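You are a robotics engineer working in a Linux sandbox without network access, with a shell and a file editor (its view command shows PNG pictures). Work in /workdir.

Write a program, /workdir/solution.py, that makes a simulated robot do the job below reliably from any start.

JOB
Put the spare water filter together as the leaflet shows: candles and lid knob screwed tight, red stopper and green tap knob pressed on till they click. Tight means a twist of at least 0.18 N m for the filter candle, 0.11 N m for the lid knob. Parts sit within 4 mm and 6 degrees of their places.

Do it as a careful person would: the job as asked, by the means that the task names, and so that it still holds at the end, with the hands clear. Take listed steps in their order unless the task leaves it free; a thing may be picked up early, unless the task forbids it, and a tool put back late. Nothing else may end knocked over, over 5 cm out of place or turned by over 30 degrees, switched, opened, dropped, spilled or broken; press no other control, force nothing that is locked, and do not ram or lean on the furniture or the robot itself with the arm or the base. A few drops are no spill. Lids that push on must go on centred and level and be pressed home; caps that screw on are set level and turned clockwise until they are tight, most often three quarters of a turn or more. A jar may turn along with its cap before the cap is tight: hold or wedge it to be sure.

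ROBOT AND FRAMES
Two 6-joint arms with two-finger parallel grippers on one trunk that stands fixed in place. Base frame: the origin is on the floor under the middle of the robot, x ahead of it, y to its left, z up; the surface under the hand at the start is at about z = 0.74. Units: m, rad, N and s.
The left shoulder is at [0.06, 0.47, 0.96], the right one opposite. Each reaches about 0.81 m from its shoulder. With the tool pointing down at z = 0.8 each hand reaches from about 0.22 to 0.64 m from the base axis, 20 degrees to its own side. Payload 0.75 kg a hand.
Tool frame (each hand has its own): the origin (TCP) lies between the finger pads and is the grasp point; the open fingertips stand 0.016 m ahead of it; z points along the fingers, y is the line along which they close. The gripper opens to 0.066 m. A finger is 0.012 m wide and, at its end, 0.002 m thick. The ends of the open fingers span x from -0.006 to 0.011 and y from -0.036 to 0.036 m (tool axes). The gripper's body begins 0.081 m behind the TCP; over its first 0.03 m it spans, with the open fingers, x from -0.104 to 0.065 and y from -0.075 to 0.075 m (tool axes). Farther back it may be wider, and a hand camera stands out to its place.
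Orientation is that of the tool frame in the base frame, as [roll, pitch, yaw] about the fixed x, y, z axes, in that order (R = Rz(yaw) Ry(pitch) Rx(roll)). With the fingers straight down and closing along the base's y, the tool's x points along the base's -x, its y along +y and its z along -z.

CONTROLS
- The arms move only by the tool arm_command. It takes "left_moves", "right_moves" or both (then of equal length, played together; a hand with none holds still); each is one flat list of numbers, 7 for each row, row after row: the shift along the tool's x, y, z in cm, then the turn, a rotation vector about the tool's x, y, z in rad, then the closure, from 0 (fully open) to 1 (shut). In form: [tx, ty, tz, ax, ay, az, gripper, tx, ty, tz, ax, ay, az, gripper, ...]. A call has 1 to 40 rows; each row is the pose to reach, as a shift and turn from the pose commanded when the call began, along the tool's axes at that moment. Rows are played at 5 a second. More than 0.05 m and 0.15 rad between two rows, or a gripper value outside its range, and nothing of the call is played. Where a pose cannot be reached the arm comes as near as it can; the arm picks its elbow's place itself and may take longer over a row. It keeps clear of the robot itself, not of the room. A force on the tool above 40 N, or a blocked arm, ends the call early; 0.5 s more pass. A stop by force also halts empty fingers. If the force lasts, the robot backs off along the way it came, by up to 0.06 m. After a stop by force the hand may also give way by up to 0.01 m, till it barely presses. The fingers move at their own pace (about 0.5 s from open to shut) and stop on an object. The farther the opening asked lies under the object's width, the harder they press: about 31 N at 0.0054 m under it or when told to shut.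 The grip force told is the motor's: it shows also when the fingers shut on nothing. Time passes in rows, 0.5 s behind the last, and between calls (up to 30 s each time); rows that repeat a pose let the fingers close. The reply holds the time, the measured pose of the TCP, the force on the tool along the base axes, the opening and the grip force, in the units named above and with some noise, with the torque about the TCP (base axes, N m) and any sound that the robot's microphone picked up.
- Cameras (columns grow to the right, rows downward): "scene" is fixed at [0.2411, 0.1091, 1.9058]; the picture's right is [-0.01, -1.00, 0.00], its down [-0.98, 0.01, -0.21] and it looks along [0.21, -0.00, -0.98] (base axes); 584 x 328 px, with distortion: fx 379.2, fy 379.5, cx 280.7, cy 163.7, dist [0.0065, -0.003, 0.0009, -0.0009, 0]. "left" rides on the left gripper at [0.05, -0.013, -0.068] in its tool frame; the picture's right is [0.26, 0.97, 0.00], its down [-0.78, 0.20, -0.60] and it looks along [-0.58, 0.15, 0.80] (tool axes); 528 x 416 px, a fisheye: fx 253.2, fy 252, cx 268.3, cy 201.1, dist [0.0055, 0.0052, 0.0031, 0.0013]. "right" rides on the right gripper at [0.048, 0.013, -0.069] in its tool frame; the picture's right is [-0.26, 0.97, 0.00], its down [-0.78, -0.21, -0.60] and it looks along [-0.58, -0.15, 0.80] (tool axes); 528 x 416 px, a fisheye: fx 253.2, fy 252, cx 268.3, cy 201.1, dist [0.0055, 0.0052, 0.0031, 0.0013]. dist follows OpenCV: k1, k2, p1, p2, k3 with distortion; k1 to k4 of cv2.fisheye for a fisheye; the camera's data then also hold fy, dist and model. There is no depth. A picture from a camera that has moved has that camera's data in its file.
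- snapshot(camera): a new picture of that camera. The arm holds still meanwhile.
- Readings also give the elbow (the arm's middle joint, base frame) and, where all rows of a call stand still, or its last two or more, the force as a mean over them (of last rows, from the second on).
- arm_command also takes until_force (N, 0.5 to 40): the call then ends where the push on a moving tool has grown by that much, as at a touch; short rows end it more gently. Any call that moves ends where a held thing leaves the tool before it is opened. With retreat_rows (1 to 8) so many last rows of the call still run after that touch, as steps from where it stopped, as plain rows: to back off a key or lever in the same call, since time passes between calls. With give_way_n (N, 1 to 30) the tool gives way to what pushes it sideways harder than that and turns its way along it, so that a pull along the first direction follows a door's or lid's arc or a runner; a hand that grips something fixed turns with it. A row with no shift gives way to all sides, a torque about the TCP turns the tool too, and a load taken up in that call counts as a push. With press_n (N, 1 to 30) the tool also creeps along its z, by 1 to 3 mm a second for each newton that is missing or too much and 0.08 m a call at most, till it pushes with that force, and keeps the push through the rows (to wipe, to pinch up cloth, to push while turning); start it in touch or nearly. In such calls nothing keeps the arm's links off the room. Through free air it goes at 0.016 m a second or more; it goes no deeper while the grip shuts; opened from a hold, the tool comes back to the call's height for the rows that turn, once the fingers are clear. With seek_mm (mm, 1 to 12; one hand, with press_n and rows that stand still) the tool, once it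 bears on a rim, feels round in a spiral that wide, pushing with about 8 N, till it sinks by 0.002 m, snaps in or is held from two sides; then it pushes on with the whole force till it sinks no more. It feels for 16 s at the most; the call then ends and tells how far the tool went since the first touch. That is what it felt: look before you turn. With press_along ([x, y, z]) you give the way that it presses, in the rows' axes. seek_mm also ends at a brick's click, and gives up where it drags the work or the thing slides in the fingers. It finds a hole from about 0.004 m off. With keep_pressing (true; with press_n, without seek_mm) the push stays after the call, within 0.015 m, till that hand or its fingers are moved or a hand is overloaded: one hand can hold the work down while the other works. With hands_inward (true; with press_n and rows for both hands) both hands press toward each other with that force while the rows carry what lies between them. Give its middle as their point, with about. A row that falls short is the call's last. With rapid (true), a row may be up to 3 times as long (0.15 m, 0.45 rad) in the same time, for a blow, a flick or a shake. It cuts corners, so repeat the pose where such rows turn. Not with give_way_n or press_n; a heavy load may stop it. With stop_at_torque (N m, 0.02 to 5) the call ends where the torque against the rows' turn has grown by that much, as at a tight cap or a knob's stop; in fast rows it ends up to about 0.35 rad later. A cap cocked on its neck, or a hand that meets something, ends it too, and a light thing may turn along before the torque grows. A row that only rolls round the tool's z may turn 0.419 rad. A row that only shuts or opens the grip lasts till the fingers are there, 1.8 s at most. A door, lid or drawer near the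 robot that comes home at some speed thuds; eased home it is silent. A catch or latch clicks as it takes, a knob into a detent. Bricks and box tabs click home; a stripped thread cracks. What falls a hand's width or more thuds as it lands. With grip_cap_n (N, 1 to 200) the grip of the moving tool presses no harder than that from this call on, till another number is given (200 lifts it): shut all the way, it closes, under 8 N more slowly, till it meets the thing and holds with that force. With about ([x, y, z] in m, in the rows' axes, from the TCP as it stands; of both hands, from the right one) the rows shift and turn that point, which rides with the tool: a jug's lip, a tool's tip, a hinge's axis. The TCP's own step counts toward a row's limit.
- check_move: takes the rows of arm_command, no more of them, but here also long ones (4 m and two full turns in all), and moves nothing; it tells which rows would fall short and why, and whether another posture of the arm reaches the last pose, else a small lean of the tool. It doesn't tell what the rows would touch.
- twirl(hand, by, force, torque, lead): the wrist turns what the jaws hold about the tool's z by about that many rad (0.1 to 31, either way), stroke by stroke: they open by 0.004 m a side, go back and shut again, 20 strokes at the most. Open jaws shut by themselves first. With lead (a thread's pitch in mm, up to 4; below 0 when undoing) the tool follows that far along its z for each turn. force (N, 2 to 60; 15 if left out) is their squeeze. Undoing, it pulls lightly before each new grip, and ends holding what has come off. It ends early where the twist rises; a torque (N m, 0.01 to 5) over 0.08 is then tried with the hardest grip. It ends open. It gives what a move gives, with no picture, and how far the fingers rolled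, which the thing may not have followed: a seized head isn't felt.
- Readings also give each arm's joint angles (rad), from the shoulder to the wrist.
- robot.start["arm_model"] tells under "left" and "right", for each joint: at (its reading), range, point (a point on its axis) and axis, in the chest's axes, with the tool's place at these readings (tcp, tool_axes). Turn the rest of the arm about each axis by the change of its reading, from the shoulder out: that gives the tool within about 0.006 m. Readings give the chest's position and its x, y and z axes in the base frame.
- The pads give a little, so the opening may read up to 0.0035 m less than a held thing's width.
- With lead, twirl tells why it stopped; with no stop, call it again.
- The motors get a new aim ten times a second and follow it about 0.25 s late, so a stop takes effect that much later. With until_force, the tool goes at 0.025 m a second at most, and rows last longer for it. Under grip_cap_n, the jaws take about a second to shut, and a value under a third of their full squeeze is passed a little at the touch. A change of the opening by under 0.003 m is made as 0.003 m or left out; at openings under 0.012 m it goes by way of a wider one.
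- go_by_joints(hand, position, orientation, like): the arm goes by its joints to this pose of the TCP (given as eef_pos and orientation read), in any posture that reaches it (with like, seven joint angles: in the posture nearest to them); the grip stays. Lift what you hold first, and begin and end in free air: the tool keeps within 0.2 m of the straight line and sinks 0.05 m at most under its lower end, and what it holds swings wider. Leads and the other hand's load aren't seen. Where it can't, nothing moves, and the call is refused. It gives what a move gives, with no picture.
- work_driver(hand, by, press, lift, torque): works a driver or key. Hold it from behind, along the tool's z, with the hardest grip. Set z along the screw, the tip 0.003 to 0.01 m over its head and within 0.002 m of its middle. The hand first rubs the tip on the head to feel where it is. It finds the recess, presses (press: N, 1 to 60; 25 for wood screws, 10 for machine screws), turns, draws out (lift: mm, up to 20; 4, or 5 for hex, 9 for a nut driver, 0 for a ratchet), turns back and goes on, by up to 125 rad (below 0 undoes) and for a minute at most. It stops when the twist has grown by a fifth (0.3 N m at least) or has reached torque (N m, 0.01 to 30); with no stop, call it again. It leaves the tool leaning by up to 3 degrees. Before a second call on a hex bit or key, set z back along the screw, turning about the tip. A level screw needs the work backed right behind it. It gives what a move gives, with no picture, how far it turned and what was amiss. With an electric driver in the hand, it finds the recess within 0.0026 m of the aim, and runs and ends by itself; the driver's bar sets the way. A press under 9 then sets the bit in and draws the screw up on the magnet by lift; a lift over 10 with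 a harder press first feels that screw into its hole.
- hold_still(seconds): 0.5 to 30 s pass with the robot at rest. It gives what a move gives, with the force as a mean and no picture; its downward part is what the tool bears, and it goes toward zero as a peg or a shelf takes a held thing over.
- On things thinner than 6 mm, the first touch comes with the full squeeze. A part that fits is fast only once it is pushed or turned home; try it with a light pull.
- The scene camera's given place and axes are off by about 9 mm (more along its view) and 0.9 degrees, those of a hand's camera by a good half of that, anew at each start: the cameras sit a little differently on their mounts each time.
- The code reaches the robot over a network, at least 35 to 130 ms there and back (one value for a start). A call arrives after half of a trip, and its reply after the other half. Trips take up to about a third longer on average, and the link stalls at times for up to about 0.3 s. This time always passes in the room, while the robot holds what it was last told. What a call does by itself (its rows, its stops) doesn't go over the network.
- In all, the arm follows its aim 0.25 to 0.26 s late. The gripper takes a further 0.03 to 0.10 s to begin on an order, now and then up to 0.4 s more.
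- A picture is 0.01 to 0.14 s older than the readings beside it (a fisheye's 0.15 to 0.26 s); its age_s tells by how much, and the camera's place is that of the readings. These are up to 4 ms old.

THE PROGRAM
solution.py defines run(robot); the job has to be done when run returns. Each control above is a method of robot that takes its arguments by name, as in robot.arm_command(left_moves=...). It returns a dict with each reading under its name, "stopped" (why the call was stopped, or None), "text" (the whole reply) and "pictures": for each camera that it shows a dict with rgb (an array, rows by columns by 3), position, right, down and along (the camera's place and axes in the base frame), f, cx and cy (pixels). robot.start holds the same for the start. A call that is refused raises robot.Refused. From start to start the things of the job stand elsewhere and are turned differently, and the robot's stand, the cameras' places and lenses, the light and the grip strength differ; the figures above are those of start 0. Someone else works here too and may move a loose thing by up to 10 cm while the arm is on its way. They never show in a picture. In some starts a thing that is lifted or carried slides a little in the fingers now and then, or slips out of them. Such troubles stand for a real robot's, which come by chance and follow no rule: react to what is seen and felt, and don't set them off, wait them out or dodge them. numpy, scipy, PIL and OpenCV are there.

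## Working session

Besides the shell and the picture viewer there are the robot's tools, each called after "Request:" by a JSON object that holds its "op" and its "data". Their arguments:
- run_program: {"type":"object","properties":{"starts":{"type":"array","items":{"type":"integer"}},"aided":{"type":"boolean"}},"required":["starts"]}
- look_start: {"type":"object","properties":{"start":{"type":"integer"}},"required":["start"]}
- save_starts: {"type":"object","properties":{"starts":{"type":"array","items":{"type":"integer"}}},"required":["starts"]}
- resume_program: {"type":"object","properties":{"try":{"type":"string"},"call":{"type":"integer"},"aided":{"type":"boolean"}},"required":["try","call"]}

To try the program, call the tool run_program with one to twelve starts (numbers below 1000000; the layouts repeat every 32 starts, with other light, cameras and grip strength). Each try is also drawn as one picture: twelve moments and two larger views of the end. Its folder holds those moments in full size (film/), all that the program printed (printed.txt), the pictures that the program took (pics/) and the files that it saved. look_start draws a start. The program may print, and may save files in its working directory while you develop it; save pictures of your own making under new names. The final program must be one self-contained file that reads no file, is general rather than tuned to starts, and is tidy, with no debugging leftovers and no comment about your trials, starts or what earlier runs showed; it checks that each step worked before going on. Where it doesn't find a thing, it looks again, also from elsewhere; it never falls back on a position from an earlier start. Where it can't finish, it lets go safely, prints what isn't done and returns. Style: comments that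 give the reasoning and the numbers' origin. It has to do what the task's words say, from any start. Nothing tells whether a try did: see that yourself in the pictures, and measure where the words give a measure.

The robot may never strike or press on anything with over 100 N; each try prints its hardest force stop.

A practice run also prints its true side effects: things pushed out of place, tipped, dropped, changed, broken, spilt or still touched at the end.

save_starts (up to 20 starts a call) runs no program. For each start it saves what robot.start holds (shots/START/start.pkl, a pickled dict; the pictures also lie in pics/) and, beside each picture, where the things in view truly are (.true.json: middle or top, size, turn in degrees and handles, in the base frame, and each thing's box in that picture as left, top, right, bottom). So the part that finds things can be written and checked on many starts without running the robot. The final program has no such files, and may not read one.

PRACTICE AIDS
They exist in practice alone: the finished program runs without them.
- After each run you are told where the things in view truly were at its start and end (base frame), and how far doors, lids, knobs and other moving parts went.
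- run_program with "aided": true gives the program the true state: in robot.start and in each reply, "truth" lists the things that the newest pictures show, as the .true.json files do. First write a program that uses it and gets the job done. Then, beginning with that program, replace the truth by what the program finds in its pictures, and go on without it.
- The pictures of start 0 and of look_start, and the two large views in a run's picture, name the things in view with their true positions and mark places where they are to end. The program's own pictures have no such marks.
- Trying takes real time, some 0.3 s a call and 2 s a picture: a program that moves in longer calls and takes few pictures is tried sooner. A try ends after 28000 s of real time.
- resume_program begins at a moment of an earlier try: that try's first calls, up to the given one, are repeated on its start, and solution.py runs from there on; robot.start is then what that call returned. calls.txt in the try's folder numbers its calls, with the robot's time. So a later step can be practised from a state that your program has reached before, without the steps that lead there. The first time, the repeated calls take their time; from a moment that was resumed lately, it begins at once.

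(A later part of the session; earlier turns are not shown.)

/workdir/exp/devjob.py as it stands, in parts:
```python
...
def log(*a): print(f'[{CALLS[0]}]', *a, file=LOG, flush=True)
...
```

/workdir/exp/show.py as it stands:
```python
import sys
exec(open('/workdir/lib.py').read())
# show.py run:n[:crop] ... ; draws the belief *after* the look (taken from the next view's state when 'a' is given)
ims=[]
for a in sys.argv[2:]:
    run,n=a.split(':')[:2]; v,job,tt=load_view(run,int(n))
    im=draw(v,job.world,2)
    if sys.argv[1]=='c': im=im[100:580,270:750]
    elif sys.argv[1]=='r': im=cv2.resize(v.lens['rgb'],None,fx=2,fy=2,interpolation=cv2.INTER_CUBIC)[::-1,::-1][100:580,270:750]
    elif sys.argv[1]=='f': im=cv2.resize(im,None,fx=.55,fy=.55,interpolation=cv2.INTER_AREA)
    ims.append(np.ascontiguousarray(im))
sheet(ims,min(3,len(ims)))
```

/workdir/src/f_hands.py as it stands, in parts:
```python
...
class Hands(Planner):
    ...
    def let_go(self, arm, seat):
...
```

Request:
{"op": "run_program", "data": {"starts": [96,99,104,108,111,113,115,118,122,125], "aided": true}}

```text
start 96: the program ran to its end; ended at 2019 s after 1390 calls; force stops 0; side effects: none; picture: runs/028_start96/film.png
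truly, at the start (base frame, m): filter crock middle [0.597, 0.117, 0.8], turned -90.0 degrees; mineral cartridge middle [0.413, 0.462, 0.778], turned 112.0 degrees; filter collar middle [0.632, 0.316, 0.75], turned -88.0 degrees; upper chamber middle [0.69, -0.237, 0.787], turned -61.0 degrees; filter lid middle [0.421, 0.325, 0.762], turned -175.0 degrees; candle seal middle [0.508, -0.194, 0.745], turned 174.0 degrees; candle seal middle [0.376, 0.101, 0.745], turned 76.0 degrees; tap knob middle [0.345, -0.156, 0.75], turned 84.0 degrees; blanking stopper middle [0.491, -0.162, 0.749], turned 126.0 degrees; lid knob middle [0.629, 0.495, 0.751], turned -26.0 degrees; filter candle middle [0.424, -0.395, 0.757], turned -135.0 degrees; filter candle middle [0.391, -0.034, 0.757], turned 24.0 degrees; candle holder middle [0.42, -0.235, 0.748], turned -90.0 degrees; water filter leaflet middle [0.835, 0.355, 0.873], turned -89.0 degrees
truly, at the end (base frame, m): filter crock middle [0.347, -0.057, 0.8], turned -88.0 degrees; filter collar middle [0.373, -0.057, 0.862], turned -104.0 degrees; upper chamber middle [0.373, -0.057, 0.909], turned -86.0 degrees; filter lid middle [0.373, -0.058, 0.972], turned 82.0 degrees; tap knob middle [0.253, -0.061, 0.806], turned 3.0 degrees; lid knob middle [0.373, -0.058, 0.994], turned 148.0 degrees

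start 99: the program ran to its end; ended at 1927 s after 1541 calls; force stops 0; side effects: wf candle0 is still touched; wf chamber is still touched; wf candle1 is still touched; picture: runs/028_start99/film.png
truly, at the start (base frame, m): filter crock middle [0.433, -0.043, 0.8], turned 86.0 degrees; mineral cartridge middle [0.353, 0.294, 0.778], turned 121.0 degrees; filter collar middle [0.498, 0.186, 0.75], turned -95.0 degrees; upper chamber middle [0.49, -0.25, 0.787], turned -90.0 degrees; filter lid middle [0.305, 0.137, 0.762], turned -92.0 degrees; candle seal middle [0.422, -0.502, 0.745], turned -89.0 degrees; candle seal middle [0.619, -0.276, 0.745], turned -97.0 degrees; tap knob middle [0.37, -0.178, 0.75], turned -56.0 degrees; blanking stopper middle [0.566, -0.343, 0.749], turned 1.0 degrees; lid knob middle [0.559, 0.394, 0.751], turned -118.0 degrees; filter candle middle [0.315, -0.209, 0.757], turned 11.0 degrees; filter candle middle [0.472, -0.397, 0.757], turned 135.0 degrees; candle holder middle [0.32, -0.385, 0.748], turned -90.0 degrees; water filter leaflet middle [0.75, 0.062, 0.873], turned -103.0 degrees
truly, at the end (base frame, m): filter crock middle [0.325, -0.057, 0.8], turned 85.0 degrees; mineral cartridge middle [0.299, -0.055, 0.8], turned 111.0 degrees; filter collar middle [0.298, -0.056, 0.862], turned -167.0 degrees; upper chamber middle [0.576, -0.495, 0.93], turned 158.0 degrees; filter lid middle [0.305, 0.137, 0.762], turned -92.0 degrees; candle seal middle [0.606, -0.508, 0.891], turned -110.0 degrees; candle seal middle [0.55, -0.486, 0.887], turned 81.0 degrees; tap knob middle [0.419, -0.065, 0.806], turned -25.0 degrees; blanking stopper middle [0.561, -0.534, 0.92], turned 66.0 degrees; lid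 knob middle [0.256, -0.26, 0.751], turned 63.0 degrees; filter candle middle [0.572, -0.46, 0.919], turned 133.0 degrees; filter candle middle [0.608, -0.497, 0.926], turned 96.0 degrees; mug middle [0.77, -0.47, 0.787], turned 110.0 degrees; candle holder middle [0.307, -0.386, 0.748], turned -89.0 degrees

start 104: the program ran to its end; ended at 1979 s after 1414 calls; force stops 0; side effects: none; picture: runs/028_start104/film.png
truly, at the start (base frame, m): filter crock middle [0.509, -0.121, 0.8], turned -94.0 degrees; mineral cartridge middle [0.535, 0.242, 0.778], turned -12.0 degrees; filter collar middle [0.503, 0.108, 0.75], turned -90.0 degrees; upper chamber middle [0.526, -0.309, 0.787], turned 3.0 degrees; filter lid middle [0.32, 0.092, 0.762], turned 87.0 degrees; candle seal middle [0.53, -0.534, 0.745], turned 127.0 degrees; candle seal middle [0.537, -0.438, 0.745], turned -96.0 degrees; tap knob middle [0.357, -0.072, 0.75], turned -53.0 degrees; blanking stopper middle [0.263, -0.562, 0.749], turned 63.0 degrees; lid knob middle [0.425, 0.329, 0.751], turned -36.0 degrees; filter candle middle [0.407, -0.45, 0.757], turned 154.0 degrees; filter candle middle [0.347, -0.257, 0.757], turned 69.0 degrees; candle holder middle [0.32, -0.435, 0.748], turned -90.0 degrees
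truly, at the end (base frame, m): filter crock middle [0.325, -0.08, 0.8], turned -95.0 degrees; mineral cartridge middle [0.35, -0.082, 0.8], turned 108.0 degrees; filter collar middle [0.352, -0.082, 0.862], turned -60.0 degrees; upper chamber middle [0.353, -0.081, 0.909], turned -92.0 degrees; filter lid middle [0.353, -0.081, 0.972], turned 32.0 degrees; tap knob middle [0.231, -0.071, 0.806], turned -143.0 degrees; lid knob middle [0.353, -0.081, 0.994], turned -149.0 degrees; filter candle middle [0.34, -0.111, 0.907], turned 169.0 degrees; candle holder middle [0.316, -0.438, 0.748], turned -90.0 degrees

start 108: the program ran to its end; ended at 2046 s after 1427 calls; force stops 0; side effects: none; picture: runs/028_start108/film.png
truly, at the start (base frame, m): filter crock middle [0.501, -0.043, 0.8], turned 0.0 degrees; mineral cartridge middle [0.461, 0.376, 0.778], turned 59.0 degrees; filter collar middle [0.507, 0.182, 0.75], turned -75.0 degrees; upper chamber middle [0.487, -0.244, 0.787], turned -85.0 degrees; filter lid middle [0.289, 0.158, 0.762], turned -94.0 degrees; candle seal middle [0.407, -0.381, 0.745], turned 106.0 degrees; candle seal middle [0.558, -0.387, 0.745], turned -22.0 degrees; tap knob middle [0.287, 0.006, 0.75], turned 135.0 degrees; blanking stopper middle [0.567, -0.455, 0.749], turned -42.0 degrees; lid knob middle [0.345, 0.323, 0.751], turned 132.0 degrees; filter candle middle [0.427, -0.512, 0.757], turned -43.0 degrees; filter candle middle [0.34, -0.114, 0.757], turned 5.0 degrees; candle holder middle [0.32, -0.385, 0.748], turned -90.0 degrees
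truly, at the end (base frame, m): filter crock middle [0.29, -0.081, 0.8], turned 1.0 degrees; filter collar middle [0.29, -0.056, 0.862], turned -16.0 degrees; upper chamber middle [0.289, -0.058, 0.909], turned 3.0 degrees; filter lid middle [0.29, -0.059, 0.972], turned -18.0 degrees; tap knob middle [0.291, -0.175, 0.806], turned 36.0 degrees; lid knob middle [0.29, -0.059, 0.994], turned 117.0 degrees; candle holder middle [0.314, -0.386, 0.748], turned -94.0 degrees

start 111: the program ran to its end; ended at 2109 s after 1507 calls; force stops 0; side effects: none; picture: runs/028_start111/film.png
truly, at the start (base frame, m): filter crock middle [0.484, 0.05, 0.8], turned -90.0 degrees; mineral cartridge middle [0.628, 0.424, 0.778], turned -73.0 degrees; filter collar middle [0.541, 0.292, 0.75], turned -91.0 degrees; upper chamber middle [0.597, -0.195, 0.787], turned -139.0 degrees; filter lid middle [0.358, 0.265, 0.762], turned -91.0 degrees; candle seal middle [0.498, -0.474, 0.745], turned 17.0 degrees; candle seal middle [0.575, -0.389, 0.745], turned -40.0 degrees; tap knob middle [0.619, -0.042, 0.75], turned -159.0 degrees; blanking stopper middle [0.298, -0.387, 0.749], turned 138.0 degrees; lid knob middle [0.419, 0.442, 0.751], turned 178.0 degrees; filter candle middle [0.32, -0.094, 0.757], turned -44.0 degrees; filter candle middle [0.326, 0.119, 0.757], turned -100.0 degrees; candle holder middle [0.37, -0.285, 0.748], turned -90.0 degrees
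truly, at the end (base frame, m): filter crock middle [0.325, -0.078, 0.8], turned -92.0 degrees; filter collar middle [0.351, -0.078, 0.862], turned 149.0 degrees; upper chamber middle [0.351, -0.079, 0.909], turned -91.0 degrees; filter lid middle [0.35, -0.08, 0.972], turned -97.0 degrees; tap knob middle [0.231, -0.074, 0.806], turned 85.0 degrees; lid knob middle [0.35, -0.08, 0.994], turned 18.0 degrees; candle holder middle [0.36, -0.289, 0.748], turned -92.0 degrees

start 113: the program ran to its end; ended at 2354 s after 1740 calls; force stops 0; side effects: none; picture: runs/028_start113/film.png
truly, at the start (base frame, m): filter crock middle [0.554, 0.052, 0.8], turned -70.0 degrees; mineral cartridge middle [0.282, 0.377, 0.778], turned -5.0 degrees; filter collar middle [0.563, 0.272, 0.75], turned -102.0 degrees; upper chamber middle [0.521, -0.161, 0.787], turned -4.0 degrees; filter lid middle [0.362, 0.255, 0.762], turned -90.0 degrees; candle seal middle [0.715, -0.218, 0.745], turned -83.0 degrees; candle seal middle [0.453, -0.426, 0.745], turned -112.0 degrees; tap knob middle [0.698, -0.125, 0.75], turned -55.0 degrees; blanking stopper middle [0.498, -0.432, 0.749], turned -14.0 degrees; lid knob middle [0.525, 0.506, 0.751], turned 112.0 degrees; filter candle middle [0.44, -0.365, 0.757], turned -160.0 degrees; filter candle middle [0.537, -0.364, 0.757], turned -35.0 degrees; candle holder middle [0.37, -0.285, 0.748], turned -90.0 degrees
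truly, at the end (base frame, m): filter crock middle [0.312, -0.076, 0.8], turned -70.0 degrees; filter collar middle [0.337, -0.067, 0.862], turned -86.0 degrees; upper chamber middle [0.338, -0.065, 0.909], turned -69.0 degrees; filter lid middle [0.337, -0.065, 0.972], turned 130.0 degrees; tap knob middle [0.223, -0.109, 0.806], turned -151.0 degrees; lid knob middle [0.337, -0.065, 0.994], turned -51.0 degrees; candle holder middle [0.369, -0.287, 0.748], turned -91.0 degrees

start 115: the program ran to its end; ended at 1891 s after 1684 calls; force stops 0; side effects: wf candle1 is still touched; picture: runs/028_start115/film.png
truly, at the start (base frame, m): filter crock middle [0.457, 0.05, 0.8], turned 104.0 degrees; mineral cartridge middle [0.444, 0.382, 0.778], turned 27.0 degrees; filter collar middle [0.515, 0.253, 0.75], turned -90.0 degrees; upper chamber middle [0.519, -0.153, 0.787], turned -95.0 degrees; filter lid middle [0.3, 0.257, 0.762], turned -96.0 degrees; candle seal middle [0.392, -0.165, 0.745], turned -31.0 degrees; candle seal middle [0.406, -0.468, 0.745], turned -13.0 degrees; tap knob middle [0.274, -0.009, 0.75], turned -159.0 degrees; blanking stopper middle [0.479, -0.309, 0.749], turned -150.0 degrees; lid knob middle [0.301, 0.425, 0.751], turned -90.0 degrees; filter candle middle [0.394, -0.316, 0.757], turned -156.0 degrees; filter candle middle [0.304, -0.453, 0.757], turned 170.0 degrees; candle holder middle [0.32, -0.285, 0.748], turned -90.0 degrees; water filter leaflet middle [0.775, 0.16, 0.873], turned -93.0 degrees
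truly, at the end (base frame, m): filter crock middle [0.315, -0.057, 0.8], turned 102.0 degrees; mineral cartridge middle [0.29, -0.062, 0.8], turned 65.0 degrees; filter collar middle [0.289, -0.062, 0.862], turned 73.0 degrees; upper chamber middle [0.289, -0.061, 0.909], turned 102.0 degrees; filter lid middle [0.3, 0.257, 0.762], turned -96.0 degrees; candle seal middle [0.294, -0.028, 0.87], turned -1.0 degrees; candle seal middle [0.307, -0.088, 0.87], turned -164.0 degrees; tap knob middle [0.407, -0.038, 0.806], turned 169.0 degrees; blanking stopper middle [0.254, -0.068, 0.886], turned 3.0 degrees; lid knob middle [0.235, -0.264, 0.751], turned 10.0 degrees; filter candle middle [0.394, -0.316, 0.757], turned -156.0 degrees; filter candle middle [0.382, -0.507, 0.76], turned -9.0 degrees; candle holder middle [0.32, -0.284, 0.748], turned -89.0 degrees; lemon middle [0.74, -0.49, 0.768], turned -90.0 degrees; mug middle [0.77, -0.37, 0.787], turned 110.0 degrees

start 118: the program ran to its end; ended at 1863 s after 1613 calls; force stops 17, the hardest at 58 N; side effects: wf candle0 is still touched; wf chamber is still touched; picture: runs/028_start118/film.png
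truly, at the start (base frame, m): filter crock middle [0.525, 0.044, 0.8], turned -107.0 degrees; mineral cartridge middle [0.511, 0.518, 0.778], turned -25.0 degrees; filter collar middle [0.595, 0.331, 0.75], turned 89.0 degrees; upper chamber middle [0.704, -0.18, 0.787], turned 60.0 degrees; filter lid middle [0.379, 0.33, 0.762], turned 100.0 degrees; candle seal middle [0.487, -0.154, 0.745], turned -99.0 degrees; candle seal middle [0.475, -0.371, 0.745], turned -135.0 degrees; tap knob middle [0.316, -0.155, 0.75], turned -86.0 degrees; blanking stopper middle [0.342, -0.398, 0.749], turned -155.0 degrees; lid knob middle [0.64, 0.492, 0.751], turned 38.0 degrees; filter candle middle [0.298, -0.3, 0.757], turned 0.0 degrees; filter candle middle [0.526, -0.269, 0.757], turned -49.0 degrees; candle holder middle [0.37, -0.285, 0.748], turned -90.0 degrees
truly, at the end (base frame, m): filter crock middle [0.319, -0.071, 0.8], turned -105.0 degrees; mineral cartridge middle [0.345, -0.077, 0.8], turned -15.0 degrees; filter collar middle [0.345, -0.079, 0.862], turned 38.0 degrees; upper chamber middle [0.334, -0.382, 0.806], turned -152.0 degrees; filter lid middle [0.379, 0.33, 0.762], turned 100.0 degrees; candle seal middle [0.299, -0.386, 0.768], turned 39.0 degrees; candle seal middle [0.352, -0.357, 0.766], turned -124.0 degrees; tap knob middle [0.228, -0.046, 0.806], turned -100.0 degrees; blanking stopper middle [0.35, -0.414, 0.783], turned 99.0 degrees; lid knob middle [0.559, -0.168, 0.751], turned 45.0 degrees; filter candle middle [0.354, -0.357, 0.807], turned -9.0 degrees; filter candle middle [0.526, -0.269, 0.757], turned -49.0 degrees; candle holder middle [0.367, -0.287, 0.748], turned -92.0 degrees

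start 122: the program ran to its end; ended at 1917 s after 1458 calls; force stops 0; side effects: none; picture: runs/028_start122/film.png
truly, at the start (base frame, m): filter crock middle [0.524, -0.052, 0.8], turned -107.0 degrees; mineral cartridge middle [0.345, 0.303, 0.778], turned -175.0 degrees; filter collar middle [0.55, 0.153, 0.75], turned -91.0 degrees; upper chamber middle [0.575, -0.254, 0.787], turned -89.0 degrees; filter lid middle [0.341, 0.169, 0.762], turned -95.0 degrees; candle seal middle [0.522, -0.52, 0.745], turned -104.0 degrees; candle seal middle [0.703, -0.367, 0.745], turned -164.0 degrees; tap knob middle [0.45, -0.245, 0.75], turned 167.0 degrees; blanking stopper middle [0.545, -0.455, 0.749], turned -129.0 degrees; lid knob middle [0.589, 0.363, 0.751], turned 110.0 degrees; filter candle middle [0.394, -0.535, 0.757], turned 12.0 degrees; filter candle middle [0.324, -0.219, 0.757], turned -120.0 degrees; candle holder middle [0.37, -0.385, 0.748], turned -90.0 degrees
truly, at the end (base frame, m): filter crock middle [0.32, -0.08, 0.8], turned -111.0 degrees; filter collar middle [0.343, -0.089, 0.862], turned -97.0 degrees; upper chamber middle [0.342, -0.089, 0.909], turned -108.0 degrees; filter lid middle [0.342, -0.09, 0.972], turned 120.0 degrees; tap knob middle [0.232, -0.047, 0.806], turned 2.0 degrees; lid knob middle [0.342, -0.09, 0.994], turned -56.0 degrees; candle holder middle [0.36, -0.387, 0.748], turned -93.0 degrees

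start 125: the program ran to its end; ended at 1800 s after 1317 calls; force stops 0; side effects: none; picture: runs/028_start125/film.png
truly, at the start (base frame, m): filter crock middle [0.484, -0.102, 0.8], turned 179.0 degrees; mineral cartridge middle [0.603, 0.235, 0.778], turned -1.0 degrees; filter collar middle [0.555, 0.105, 0.75], turned -90.0 degrees; upper chamber middle [0.648, -0.353, 0.787], turned -22.0 degrees; filter lid middle [0.367, 0.157, 0.762], turned -83.0 degrees; candle seal middle [0.531, -0.498, 0.745], turned 103.0 degrees; candle seal middle [0.304, -0.443, 0.745], turned 120.0 degrees; tap knob middle [0.339, -0.228, 0.75], turned 142.0 degrees; blanking stopper middle [0.457, -0.457, 0.749], turned -174.0 degrees; lid knob middle [0.434, 0.372, 0.751], turned -92.0 degrees; filter candle middle [0.473, -0.614, 0.757], turned -66.0 degrees; filter candle middle [0.331, -0.142, 0.757], turned 172.0 degrees; candle holder middle [0.37, -0.435, 0.748], turned -90.0 degrees
truly, at the end (base frame, m): filter crock middle [0.319, -0.052, 0.8], turned 178.0 degrees; filter collar middle [0.318, -0.079, 0.862], turned -35.0 degrees; upper chamber middle [0.319, -0.08, 0.909], turned 180.0 degrees; filter lid middle [0.318, -0.08, 0.972], turned -140.0 degrees; tap knob middle [0.322, 0.042, 0.806], turned 88.0 degrees; lid knob middle [0.318, -0.08, 0.994], turned -141.0 degrees; candle holder middle [0.36, -0.436, 0.748], turned -89.0 degrees
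```

```bash
cd /workdir; for s in 96 99 104 108 111 113 115 118 122 125; do echo "== $s"; grep -E "MISHAP|FAILED|Error|Trouble|MOVED|DONE| screw |square_" runs/028_start$s/log.txt | cut -c1-170; grep CHECKPOINT runs/028_start$s/log.txt | tail -1; done
```

```text
== 96
[546]  square_chamber 0.0
[828] STEP screw the first candle in
[987]  screw True turned 19.3 twist 0.313
[990] STEP screw the second candle in
[1148]  screw True turned 19.1 twist 0.273
[1210]  square_chamber -0.8
[1273] STEP screw the lid knob on
[1385]  screw True turned 25.1 twist 0.228
[1390] DONE
[1390] CHECKPOINT 15 t=2019 real=2043 in calls=1894 cpu=86 mem=380
== 99
[192] MISHAP the crock was not where it had been; trying again
[520]  square_chamber -0.9
[759] MISHAP the fingers did not close on the seal; trying again
[833] STEP screw the first candle in
[977]  screw True turned 19.0 twist 0.279
[980] STEP screw the second candle in
[1392] MISHAP the candle does not go in; trying again
[1430] MISHAP nothing is under the candle; trying again
[1541] FAILED Traceback (most recent call last):
    raise Trouble(f"the {thing.name} is not to be found")
<run_path>.Trouble: the upper chamber is not to be found
[980] CHECKPOINT 10 t=1299 real=1266 in calls=1139 cpu=64 mem=397
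== 104
[505]  square_chamber -0.5
[844] STEP screw the first candle in
[995]  screw True turned 19.0 twist 0.273
[998] STEP screw the second candle in
[1191]  screw True turned 19.1 twist 0.299
[1220]  square_chamber 2.3
[1283] STEP screw the lid knob on
[1408]  screw True turned 26.0 twist 0.231
[1414] DONE
[1414] CHECKPOINT 15 t=1979 real=2002 in calls=1844 cpu=81 mem=489
== 108
[552]  square_chamber -0.6
[836] STEP screw the first candle in
[991]  screw True turned 19.0 twist 0.270
[994] STEP screw the second candle in
[1184]  screw True turned 19.1 twist 0.306
[1238]  square_chamber 2.1
[1304] STEP screw the lid knob on
[1422]  screw True turned 25.3 twist 0.242
[1427] DONE
[1427] CHECKPOINT 15 t=2046 real=2104 in calls=1955 cpu=84 mem=408
== 111
[583]  square_chamber -0.5
[905] STEP screw the first candle in
[1065]  screw True turned 19.2 twist 0.290
[1068] STEP screw the second candle in
[1226]  screw True turned 19.1 twist 0.300
[1254]  square_chamber 2.0
[1288] MISHAP the lid was not where it had been; trying again
[1354] STEP screw the lid knob on
[1502]  screw True turned 25.3 twist 0.210
[1507] DONE
[1507] CHECKPOINT 15 t=2109 real=2136 in calls=1965 cpu=96 mem=430
== 113
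[122] MISHAP the lid knob was not where it had been; trying again
[508]  square_chamber 1.2
[817] STEP screw the first candle in
[1137]  screw True turned 19.0 twist 0.281
[1140] STEP screw the second candle in
[1324]  screw True turned 19.0 twist 0.403
[1378]  square_chamber 0.5
[1442] STEP screw the lid knob on
[1691] MISHAP the fingers did not close on the lid knob; trying again
[1734]  screw True turned 26.0 twist 0.231
[1740] DONE
[1740] CHECKPOINT 15 t=2354 real=2475 in calls=2289 cpu=108 mem=506
== 115
[473]  square_chamber 0.4
[714] STEP screw the first candle in
[946] MISHAP the candle does not go in; trying again
[1179] MISHAP the candle does not go in; trying again
[1437] MISHAP the candle does not go in; trying again
[1661] MISHAP the candle does not go in; trying again
[1673] MISHAP something is under the candle; trying again
[1684] MISHAP something is under the candle; trying again
[1684] FAILED Traceback (most recent call last):
    raise Trouble("it went wrong too often")
<run_path>.Trouble: it went wrong too often
[714] CHECKPOINT 9 t=929 real=893 in calls=779 cpu=56 mem=406
== 118
[341]    MOVED filter collar [0.595 0.331 0.75 ] [0.633 0.278 0.75 ] hands [0.15 0.93]
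[360] MISHAP the collar was not where it had been; trying again
[550]  square_chamber -1.2
[560] MISHAP the hand met something on its way to the stopper; trying again
[828] STEP screw the first candle in
[1261] MISHAP the candle does not go in; trying again
[1328] MISHAP the candle was not where it had been; trying again
[1348] MISHAP the upper chamber was not where it had been; trying again
[1371] MISHAP the upper chamber was not where it had been; trying again
[1409] MISHAP the upper chamber is not where it was; trying again
[1613] MISHAP the candle does not go in; trying again
[1613] FAILED Traceback (most recent call last):
    raise Trouble("it went wrong too often")
<run_path>.Trouble: it went wrong too often
[828] CHECKPOINT 9 t=1072 real=1009 in calls=896 cpu=59 mem=358
== 122
[579]  square_chamber 1.6
[885] STEP screw the first candle in
[1042]  screw True turned 19.0 twist 0.370
[1045] STEP screw the second candle in
[1202]  screw True turned 19.0 twist 0.286
[1261]  square_chamber 2.8
[1330] STEP screw the lid knob on
[1453]  screw True turned 25.2 twist 0.289
[1458] DONE
[1458] CHECKPOINT 15 t=1917 real=2067 in calls=1901 cpu=98 mem=547
== 125
[490]  square_chamber -0.5
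[770] STEP screw the first candle in
[926]  screw True turned 19.1 twist 0.355
[929] STEP screw the second candle in
[1087]  screw True turned 19.0 twist 0.406
[1124]  square_chamber 1.9
[1195] STEP screw the lid knob on
[1312]  screw True turned 25.1 twist 0.216
[1317] DONE
[1317] CHECKPOINT 15 t=1800 real=1815 in calls=1670 cpu=76 mem=345
```

```bash
cd /workdir && for s in 96 99 104 108 111 113 115 118 122 125; do echo "== $s"; grep -E "lower .*candle in upper|MISHAP the candle d|STEP screw the (f|s)" runs/028_start$s/log.txt | sed -E 's/ +lower ([-0-9.]+) F ([-0-9]+) held candle ([-0-9.]+ [-0-9.]+ [-0-9.]+).*chamber: ([-0-9. ]+) tilt ([0-9]+).*/ h\1 F\2 e(\3) at \4 t\5/' | cut -c1-80 | awk '/STEP/{n=0} {n++; if (n<=9) print}' ; done
```

```text
== 96
[828] STEP screw the first candle in
[930] h8.5 F6 e(1.1 -1.0 -1.1) at -29.7 -12.5 50.0 t0
[990] STEP screw the second candle in
[1098] h9.3 F4 e(1.8 -1.1 0.4) at 29.9 -12.2 49.0 t0
== 99
[833] STEP screw the first candle in
[936] h8.1 F7 e(-0.5 -0.4 0.1) at -30.1 -11.7 49.0 t0
[980] STEP screw the second candle in
[1120] h14.6 F5 e(-0.4 0.1 4.3) at 29.6 -11.5 51.0 t6
[1138] h13.6 F6 e(-0.2 -0.1 4.4) at 30.7 -13.4 50.0 t5
[1157] h13.2 F6 e(1.7 0.5 4.9) at 30.9 -11.9 49.0 t0
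[1177] h13.3 F10 e(1.3 0.7 5.1) at 29.9 -11.9 49.0 t0
[1190] h13.9 F6 e(1.2 1.3 4.7) at 29.6 -8.0 50.0 t1
[1210] h13.5 F8 e(1.0 0.4 5.3) at 30.1 -11.4 49.0 t0
[1225] h13.2 F9 e(1.1 1.0 5.0) at 29.9 -11.9 49.0 t0
[1239] h14.0 F6 e(0.0 0.6 4.8) at 33.1 -11.2 50.0 t2
== 104
[844] STEP screw the first candle in
[950] h9.2 F7 e(0.5 1.1 -0.5) at -29.9 -12.2 50.0 t1
[998] STEP screw the second candle in
[1139] h8.7 F6 e(0.8 0.6 -0.1) at 29.7 -12.5 49.0 t0
== 108
[836] STEP screw the first candle in
[940] h8.7 F6 e(1.2 0.5 -0.1) at -30.0 -12.0 49.0 t0
[994] STEP screw the second candle in
[1133] h8.1 F11 e(1.2 0.6 -0.3) at 30.6 -12.1 49.0 t0
== 111
[905] STEP screw the first candle in
[1015] h8.4 F7 e(-0.5 0.9 -1.5) at -29.6 -12.0 50.0 t0
[1068] STEP screw the second candle in
[1174] h9.0 F7 e(-1.0 0.9 -0.5) at 30.2 -11.5 49.0 t0
== 113
[817] STEP screw the first candle in
[913] h11.4 F6 e(2.4 3.1 1.5) at -29.6 -11.8 50.0 t0
[930] h11.2 F7 e(2.9 1.9 2.4) at -30.9 -12.3 49.0 t0
[947] h11.3 F5 e(3.0 2.5 1.4) at -30.5 -11.4 50.0 t0
[966] h11.5 F8 e(2.4 2.4 2.7) at -30.3 -11.9 49.0 t0
[982] h11.8 F6 e(2.9 2.9 2.0) at -29.6 -11.8 50.0 t1
[1000] h11.7 F6 e(2.2 1.6 1.8) at -30.5 -11.4 50.0 t0
[1013] h12.1 F8 e(2.5 2.1 2.2) at -30.3 -8.3 50.0 t0
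[1033] h12.2 F5 e(3.0 2.3 2.3) at -32.5 -8.4 50.0 t0
[1140] STEP screw the second candle in
[1281] h8.9 F7 e(0.1 2.0 -0.3) at 29.8 -11.6 49.0 t0
== 115
[714] STEP screw the first candle in
[946] MISHAP the candle does not go in; trying again
[1179] MISHAP the candle does not go in; trying again
[1437] MISHAP the candle does not go in; trying again
[1661] MISHAP the candle does not go in; trying again
== 118
[828] STEP screw the first candle in
[1000] h12.2 F6 e(-2.4 -1.2 2.8) at -29.9 -11.7 50.0 t5
[1017] h11.7 F5 e(-3.2 -1.3 2.2) at -30.2 -10.7 50.0 t4
[1033] h11.7 F6 e(-2.1 -0.8 2.2) at -31.9 -12.3 50.0 t5
[1046] h11.7 F5 e(-1.2 -0.3 2.2) at -29.9 -11.7 51.0 t1
[1061] h11.3 F7 e(-1.1 -0.7 1.8) at -29.9 -11.7 50.0 t1
[1080] h11.4 F3 e(-1.0 -0.3 1.9) at -30.1 -11.2 50.0 t1
[1096] h11.8 F4 e(-0.4 -1.0 2.3) at -29.7 -12.7 51.0 t1
[1115] h11.6 F5 e(-0.5 -0.3 2.1) at -31.9 -8.7 50.0 t0
== 122
[885] STEP screw the first candle in
[995] h8.4 F5 e(-2.1 -0.6 -0.3) at -29.7 -11.9 49.0 t0
[1045] STEP screw the second candle in
[1153] h9.0 F8 e(-1.3 -0.0 -0.2) at 30.0 -12.8 49.0 t0
== 125
[770] STEP screw the first candle in
[880] h9.0 F8 e(-1.9 -0.5 -0.5) at -29.4 -12.6 50.0 t1
[929] STEP screw the second candle in
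[1040] h9.0 F6 e(-2.6 -1.0 0.2) at 29.4 -12.0 49.0 t0
```

```bash
cd /workdir && cat > pk.sh <<'E'
#!/bin/bash
# pk.sh run "thing in carrier" [n]: the first n pecks of each insertion
for d in runs/$1_start*; do grep -E "next_move|lower .*\| $2|let_go.*$2" $d/log.txt | sed -E 's/\[[0-9]+\] +lower ([-0-9.]+) F ([-0-9]+) held [a-z ]+ ([-0-9.]+ [-0-9.]+ [-0-9.]+).*: ([-0-9. ]+) tilt ([0-9]+).*/h\1 ez \3 @\4 t\5/; s/ez [-0-9.]+ [-0-9.]+ /e/; s/.*let_go.*: ([-0-9. ]+) tilt ([0-9]+).*/=> \1 t\2/' | awk -v N=${3:-3} -v S=${d##*start} '/next_move/{if(n)print S" n="n":"o; n=0;o="";next} /^=>/{o=o" "$0;next} {n++; if(n<=N) o=o" | "$0} END{if(n)print S" n="n":"o}'; done
E
chmod +x pk.sh; ./pk.sh 028 "lid knob in lid"; echo; ./pk.sh 028 "candle in holder"; echo; ./pk.sh 028 "stopper in holder"
```

```text
104 n=1: | h9.8 e1.3 @-0.0 0.0 48.0 t0 => -0.0 0.0 44.0 t0
108 n=1: | h9.9 e1.5 @0.0 -0.0 48.0 t0 => -0.0 0.0 44.0 t0
111 n=1: | h9.0 e0.2 @0.0 0.0 48.0 t0 => 0.0 0.0 44.0 t0
113 n=8: | h12.7 e4.2 @0.0 0.0 48.0 t0 | h12.5 e3.9 @0.0 0.0 48.0 t0 | h12.7 e4.1 @0.0 0.0 48.0 t0 => 0.0 0.0 45.0 t0 => 0.0 0.0 44.0 t0
122 n=1: | h9.5 e1.2 @0.0 0.0 48.0 t0 => -0.0 0.0 44.0 t0
125 n=1: | h9.3 e0.9 @0.0 0.0 48.0 t0 => -0.0 0.0 44.0 t0
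96 n=1: | h9.5 e1.1 @0.0 -0.0 48.0 t0 => 0.0 0.0 44.0 t0

104 n=1: | h2.7 e-0.8 @2.0 0.0 48.0 t1 => 2.0 0.0 48.0 t0
104 n=1: | h3.4 e-0.2 @-63.0 0.9 48.0 t2 => -63.0 0.9 48.0 t0
108 n=1: | h3.8 e0.3 @63.0 1.1 48.0 t2 => 63.0 0.1 48.0 t0
108 n=1: | h2.8 e-1.3 @62.0 2.2 49.0 t2 => 62.0 1.2 48.0 t0
111 n=1: | h2.3 e-1.2 @62.0 -0.1 48.0 t1 => 62.0 -0.1 48.0 t0
111 n=1: | h2.7 e-0.5 @62.0 1.1 48.0 t2 => 62.0 0.1 48.0 t0
113 n=1: | h2.7 e-1.2 @62.0 1.0 48.0 t0 => 62.0 1.0 48.0 t0
113 n=1: | h3.7 e-0.6 @60.0 1.0 48.0 t2 => 61.0 -1.0 48.0 t0
115 n=17: | h14.0 e1.5 @61.0 0.0 56.0 t179 | h14.3 e1.8 @62.0 2.0 56.0 t179 | h13.8 e1.4 @59.0 0.0 56.0 t178
115 n=17: | h16.0 e3.9 @60.0 0.0 56.0 t178 | h15.8 e3.7 @60.0 2.0 56.0 t177 | h16.2 e4.1 @61.0 1.0 56.0 t177
115 n=17: | h14.6 e2.7 @60.0 0.0 56.0 t179 | h14.4 e2.5 @61.0 1.0 56.0 t178 | h14.8 e2.9 @60.0 1.0 56.0 t178
115 n=17: | h14.9 e2.4 @62.0 0.0 56.0 t178 | h15.3 e1.9 @62.0 3.0 57.0 t177 | h15.6 e2.2 @59.0 0.0 57.0 t177
118 n=4: | h13.3 e-0.3 @62.0 3.1 57.0 t1 | h13.3 e-0.3 @60.9 4.1 57.0 t0 | h11.2 e-0.5 @61.0 1.0 55.0 t1 => 61.0 1.1 48.0 t0
118 n=1: | h9.9 e-12.2 @-62.0 -1.2 65.0 t0 => -58.7 -10.1 65.0 t0
118 n=17: | h23.6 e0.3 @69.4 -10.6 66.0 t2 | h24.3 e0.0 @69.4 -9.6 67.0 t2 | h23.5 e0.2 @67.4 -9.7 66.0 t2
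122 n=1: | h3.4 e-0.1 @62.0 1.2 48.0 t2 => 62.0 0.2 48.0 t0
122 n=1: | h3.5 e-1.6 @-61.3 0.7 49.0 t3 => -62.2 -0.4 48.0 t0
125 n=1: | h4.4 e-1.2 @-62.0 0.0 49.0 t2 => -62.0 -1.0 48.0 t0
125 n=1: | h4.1 e0.6 @61.1 0.9 48.0 t1 => 62.0 -0.2 48.0 t0
96 n=1: | h2.9 e-0.7 @61.0 0.1 48.0 t1 => 61.0 0.1 48.0 t0
96 n=1: | h3.0 e-0.4 @61.0 1.2 48.0 t1 => 61.0 1.2 48.0 t0
99 n=1: | h5.3 e1.1 @1.0 2.0 48.0 t2 => 2.0 -0.0 48.0 t0
99 n=1: | h4.0 e-1.0 @2.0 1.0 49.0 t3 => 2.0 -0.0 48.0 t0
99 n=2: | h-0.0 e-21.3 @-62.9 7.1 65.0 t0 | h5.2 e-22.1 @-58.8 10.0 71.0 t3 => -59.8 14.0 83.0 t11

104 n=1: | h3.9 e-2.2 @63.0 -0.0 32.0 t2 => 62.0 -0.0 31.0 t0
108 n=1: | h4.8 e-1.0 @63.0 -1.0 32.0 t3 => 62.0 0.0 31.0 t0
111 n=1: | h4.2 e-1.4 @1.0 -1.0 31.0 t2 => 2.0 -1.0 31.0 t0
113 n=1: | h8.0 e1.6 @61.0 1.0 32.0 t2 => 62.0 0.0 31.0 t0
115 n=1: | h3.4 e-2.6 @2.0 0.0 32.0 t3 => 2.0 0.0 31.0 t0
118 n=1: | h4.9 e-0.8 @62.0 1.0 32.0 t3 => 62.0 1.0 31.0 t0
122 n=1: | h4.6 e-0.7 @62.0 1.0 32.0 t3 => 62.0 0.0 31.0 t0
125 n=1: | h5.5 e-0.0 @2.0 1.0 32.0 t3 => 2.0 1.0 31.0 t0
96 n=1: | h6.0 e-0.9 @61.0 1.1 32.0 t3 => 62.0 0.1 31.0 t0
99 n=1: | h5.4 e-1.1 @-63.0 0.0 32.0 t3 => -62.0 0.0 31.0 t0
```

```bash
cd /workdir && ./pk.sh 028 "stopper in upper"; echo; ./pk.sh 028 "seal in upper"; echo; ./pk.sh 028 "tap knob in crock"; grep -c SLID runs/028_start*/log.txt | tr '\n' ' '
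```

```text
104 n=5: | h8.6 e1.0 @-0.8 36.1 28.0 t5 | h10.7 e1.1 @-2.1 39.0 30.0 t5 | h10.8 e1.2 @-3.0 37.9 30.0 t5 => 0.2 36.2 24.0 t0
108 n=1: | h4.8 e-1.7 @-0.4 37.0 26.0 t1 => -0.4 36.0 24.0 t0
111 n=1: | h6.5 e0.1 @-0.8 35.0 26.0 t4 => -0.3 36.0 24.0 t0
113 n=1: | h7.5 e0.4 @-0.1 34.5 27.0 t4 => 0.0 36.4 24.0 t0
115 n=1: | h4.3 e-1.2 @0.6 36.7 25.0 t1 => -0.5 35.9 24.0 t0
118 n=1: | h4.4 e-1.6 @-0.0 36.4 26.0 t1 => 0.2 35.4 24.0 t0
122 n=3: | h10.0 e1.2 @1.8 37.7 29.0 t6 | h9.9 e0.1 @0.6 38.3 30.0 t5 | h6.4 e0.6 @0.6 35.1 26.0 t6 => -0.4 36.1 24.0 t0
125 n=1: | h5.0 e-1.4 @0.1 36.1 26.0 t1 => 0.1 36.1 24.0 t0
96 n=1: | h3.4 e-2.2 @-0.1 36.1 26.0 t1 => -0.1 36.1 24.0 t0
99 n=1: | h4.7 e-1.0 @-0.8 36.1 26.0 t1 => -0.8 36.1 24.0 t0

104 n=1: | h5.4 e0.9 @-30.0 -11.2 8.0 t1 => -28.9 -12.1 8.0 t0
104 n=1: | h7.8 e0.1 @29.3 -11.0 11.0 t1 => 29.3 -11.0 8.0 t0
108 n=1: | h5.4 e0.5 @-30.2 -11.5 8.0 t1 => -30.2 -11.5 8.0 t0
108 n=1: | h6.6 e0.1 @29.8 -12.5 10.0 t1 => 29.8 -12.5 8.0 t0
111 n=1: | h5.8 e-0.3 @-30.6 -12.1 9.0 t2 => -29.6 -12.0 8.0 t0
111 n=1: | h7.8 e-1.4 @29.4 -12.0 12.0 t1 => 30.4 -11.9 8.0 t0
113 n=1: | h5.3 e-0.4 @-29.0 -11.4 9.0 t1 => -29.0 -11.4 8.0 t0
113 n=1: | h4.3 e-1.3 @29.9 -11.5 9.0 t1 => 29.9 -11.5 8.0 t0
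115 n=1: | h5.6 e-0.0 @-29.2 -12.2 9.0 t0 => -29.9 -11.0 8.0 t0
115 n=1: | h5.6 e-0.3 @30.3 -11.5 9.0 t2 => 31.2 -11.8 8.0 t0
118 n=1: | h5.3 e0.0 @-29.7 -12.7 9.0 t2 => -30.9 -12.0 8.0 t0
118 n=1: | h7.0 e0.6 @29.3 -11.4 10.0 t1 => 30.2 -11.1 8.0 t0
122 n=1: | h5.9 e-0.4 @-28.8 -11.5 10.0 t1 => -28.4 -12.5 8.0 t0
122 n=1: | h4.7 e0.0 @29.7 -11.5 8.0 t1 => 29.7 -11.5 8.0 t0
125 n=1: | h5.4 e0.1 @-29.4 -12.6 9.0 t1 => -30.4 -12.6 8.0 t0
125 n=1: | h4.7 e-0.1 @29.6 -11.5 8.0 t0 => 29.6 -11.5 8.0 t0
96 n=1: | h4.4 e-0.3 @-30.6 -11.4 8.0 t0 => -30.6 -11.4 8.0 t0
96 n=1: | h4.5 e-0.1 @28.4 -12.5 8.0 t0 => 29.4 -12.6 8.0 t0
99 n=1: | h5.2 e-0.2 @-28.9 -12.1 9.0 t1 => -29.9 -12.2 8.0 t0
99 n=1: | h4.1 e-0.1 @31.5 -12.8 8.0 t2 => 30.4 -11.9 8.0 t0

104 n=1: | h5.8 e-0.1 @-0.8 -120.4 67.0 t1 => -0.8 -120.4 66.0 t0
108 n=1: | h6.4 e-0.4 @-0.6 -120.0 67.0 t1 => 0.4 -120.0 66.0 t0
111 n=1: | h5.6 e-1.4 @-0.8 -119.1 67.0 t0 => -0.7 -120.1 66.0 t0
113 n=1: | h6.2 e-0.2 @0.9 -120.0 67.0 t0 => 0.9 -120.0 66.0 t0
115 n=1: | h6.5 e-0.3 @-0.5 -119.9 67.0 t0 => -0.5 -119.9 66.0 t0
118 n=1: | h6.6 e-0.1 @-0.9 -119.4 67.0 t1 => -0.6 -120.4 66.0 t0
122 n=1: | h5.7 e-0.7 @-0.2 -120.3 67.0 t0 => 0.7 -120.0 66.0 t0
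125 n=1: | h7.0 e-0.2 @0.3 -120.0 67.0 t1 => 0.3 -120.0 66.0 t0
96 n=1: | h5.3 e-1.1 @0.0 -121.1 67.0 t0 => -1.0 -121.1 66.0 t0
99 n=1: | h6.3 e-0.2 @0.2 -120.3 67.0 t0 => 1.2 -120.3 66.0 t0
runs/028_start104/log.txt:1 runs/028_start108/log.txt:3 runs/028_start111/log.txt:21 runs/028_start113/log.txt:16 runs/028_start115/log.txt:9 runs/028_start118/log.txt:20 runs/028_start122/log.txt:2 runs/028_start125/log.txt:7 runs/028_start96/log.txt:15 runs/028_start99/log.txt:5 
```

```bash
cd /workdir && awk -F'[][]' '$2>=1045 && $2<=1140' runs/028_start99/log.txt | cut -c1-190; echo; awk -F'[][]' '$2>=955 && $2<=1001' runs/028_start118/log.txt | cut -c1-190; echo; awk -F'[][]' '$2>=714 && $2<=780' runs/028_start115/log.txt | cut -c1-190
```

```text
[1045]  grasp candle width 31.4 tool miss [-0.  -0.5 -0.2]
[1048]   saw held candle 2.6 -0.1 0.5 tilt 91/92 score 0.55 n 79 moved 0.9/1.0
[1054]   saw held candle 1.8 -0.3 -0.5 tilt 1/1 score 0.64 n 78 moved 0.5/1.2
[1054]   saw holder 1.4 -0.3 0.5 yaw 0.2 score 0.66 n 32 moved 0.4/0.1
[1065]  lower 4.0 F 9 held candle 1.6 -1.0 -1.0 tilt 2/3 | candle in holder: 2.0 1.0 49.0 tilt 3 yaw -65/-89
[1068]  let_go candle 2.4 -1.3 1.0 candle in holder: 2.0 -0.0 48.0 tilt 0 yaw -65/-89
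[1068]  next_move candle right lean 0 cost 0.2 from [ 0.319 -0.39 ] -> upper chamber [ 0.315 -0.024  0.867]
[1081]   saw upper chamber -1.7 -0.6 1.1 yaw -0.1 score 0.58 n 396 moved 1.4/3.2
[1088]   saw candle 1.1 -1.1 -0.5 score 0.72 n 82 moved 2.1/0.4
[1096]  lower 0.2 F 1
[1098]  grasp candle width 31.6 tool miss [-2.1 -1.1  0.2]
[1101]   saw held candle 1.1 -0.0 -0.6 score 0.63 n 75 moved 1.3/0.7
[1106]   saw held candle -0.7 0.3 4.6 tilt 7/0 score 0.41 n 82 moved 5.0/6.4
[1106]   saw upper chamber -1.5 -0.7 1.5 yaw 0.1 score 0.52 n 121 moved 0.4/0.2
[1120]  lower 14.6 F 5 held candle -0.4 0.1 4.3 tilt 1/6 | candle in upper chamber: 29.6 -11.5 51.0 tilt 6 yaw 48/87
[1138]  lower 13.6 F 6 held candle -0.2 -0.1 4.4 tilt 1/5 | candle in upper chamber: 30.7 -13.4 50.0 tilt 5 yaw 47/87

[963]   saw upper chamber -2.4 -1.3 0.8 yaw 0.8 score 0.75 n 309 moved 0.4/0.8
[969]   saw candle 1.9 -2.0 -0.7 score 0.66 n 79 moved 2.6/0.2
[977]  lower -0.6 F 2
[979]  grasp candle width 31.5 tool miss [-0.3 -1.1 -0.7]
[982]   saw held candle 1.8 -1.5 -1.0 tilt 1/1 score 0.54 n 81 moved 0.8/0.3
[984]    SLID candle [ 3.4 -1.4  3.1] tilt 1 9 w 31.3 z 1.072 F -2 arm_command 18
[987]   saw held candle -2.9 -1.2 3.0 tilt 6/1 score 0.39 n 78 moved 0.6/6.2
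[987]   saw upper chamber -2.1 -1.5 1.2 yaw 0.9 score 0.70 n 120 moved 0.5/0.2
[1000]  lower 12.2 F 6 held candle -2.4 -1.2 2.8 tilt 0/5 | candle in upper chamber: -29.9 -11.7 50.0 tilt 5 yaw 41/-106

[714]   saw upper chamber -1.2 -0.8 0.4 yaw -0.2 score 0.58 n 297 moved 0.8/0.2
[714] STACK [290. -62.] 102.0 t0 | cartridge 0 -1 60 | collar 1 0 122 | chamber 1 0 169 y0 | seal 33 -11 130 | seal -29 -12 130 | knob -1 -120 66 | stopper 2 36 146
[714] CHECKPOINT 9 t=929 real=893 in calls=779 cpu=56 mem=406
[714] STEP screw the first candle in
[714]  next_move candle right lean 41 cost 8.9 from [ 0.308 -0.451] -> holder [ 0.325 -0.343  0.748]
[722]   saw holder 1.1 -1.2 -0.2 yaw -0.0 score 0.77 n 54 moved 4.3/0.5
[729]   saw candle 1.3 -2.8 0.5 tilt 91/91 score 0.37 n 116 moved 0.8/0.8
[734]  lower -0.0 F 0
[736]  grasp candle width 34.6 tool miss [ 0.1  0.2 -0.2]
[739]   saw held candle 2.7 -1.1 0.8 tilt 88/91 score 0.25 n 71 moved 2.4/2.7
[745]   saw held candle 2.1 -1.9 1.4 tilt 0/179 score 0.70 n 73 moved 0.0/0.0
[745]   saw holder 1.1 -1.0 0.0 yaw 0.2 score 0.51 n 24 moved 0.3/0.2
[752]  lower 14.0 F 13 held candle 2.5 -1.0 1.5 tilt 1/179 | candle in holder: 61.0 0.0 56.0 tilt 179 yaw -96/-90
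[764]  lower 14.3 F 5 held candle 2.0 -1.8 1.8 tilt 1/179 | candle in holder: 62.0 2.0 56.0 tilt 179 yaw -97/-90
[776]  lower 13.8 F 5 held candle 2.0 -1.4 1.4 tilt 1/178 | candle in holder: 59.0 0.0 56.0 tilt 178 yaw -97/-90
```

```bash
cd /workdir && grep -E "saw held lid knob|saw lid " runs/028_start113/log.txt | tail -8 | cut -c1-120; python3 exp/show.py c 028_start99:1101 028_start99:1106 028_start118:987 028_start115:729 028_start115:739 028_start115:745 && python3 -c "
import cv2;a=cv2.imread('/workdir/v/a.png');cv2.imwrite('/workdir/v/a.png',cv2.resize((255*(a/255.)**.8).astype('uint8'),None,fx=.85,fy=.85))"; sed -i 's/im\[100:580,270:750\]/im[230:710,270:750]/; s/\[::-1,::-1\]\[100:580,270:750\]/[::-1,::-1][230:710,270:750]/' exp/show.py; python3 exp/show.py c 028_start99:1101 028_start99:1106 028_start118:987 028_start115:729 028_start115:739 028_start115:745 && python3 -c "
import cv2;a=cv2.imread('/workdir/v/a.png');cv2.imwrite('/workdir/v/a.png',cv2.resize((255*(a/255.)**.8).astype('uint8'),None,fx=.85,fy=.85))"
```

```text
[1466]   saw held lid knob -0.7 2.3 3.4 tilt 0/2 score 0.60 n 54 moved 4.1/0.1
[1472]   saw held lid knob -2.2 -1.8 3.3 tilt 0/2 score 0.66 n 52 moved 0.0/0.0
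[1491]   saw lid 0.7 2.3 -0.1 score 0.59 n 229 moved 0.2/0.0
[1499]   saw lid knob 0.4 -0.3 -0.0 score 0.60 n 53 moved 2.7/0.1
[1511]   saw held lid knob -0.1 -1.1 0.7 score 0.71 n 43 moved 1.1/0.0
[1517]   saw held lid knob 1.5 1.9 1.2 score 0.48 n 44 moved 0.0/0.0
[1517]   saw lid 0.7 2.3 -0.2 score 0.63 n 78 moved 0.2/0.0
[1699]   saw lid knob 0.3 0.6 -2.5 score 0.44 n 53 moved 1.9/0.1
```

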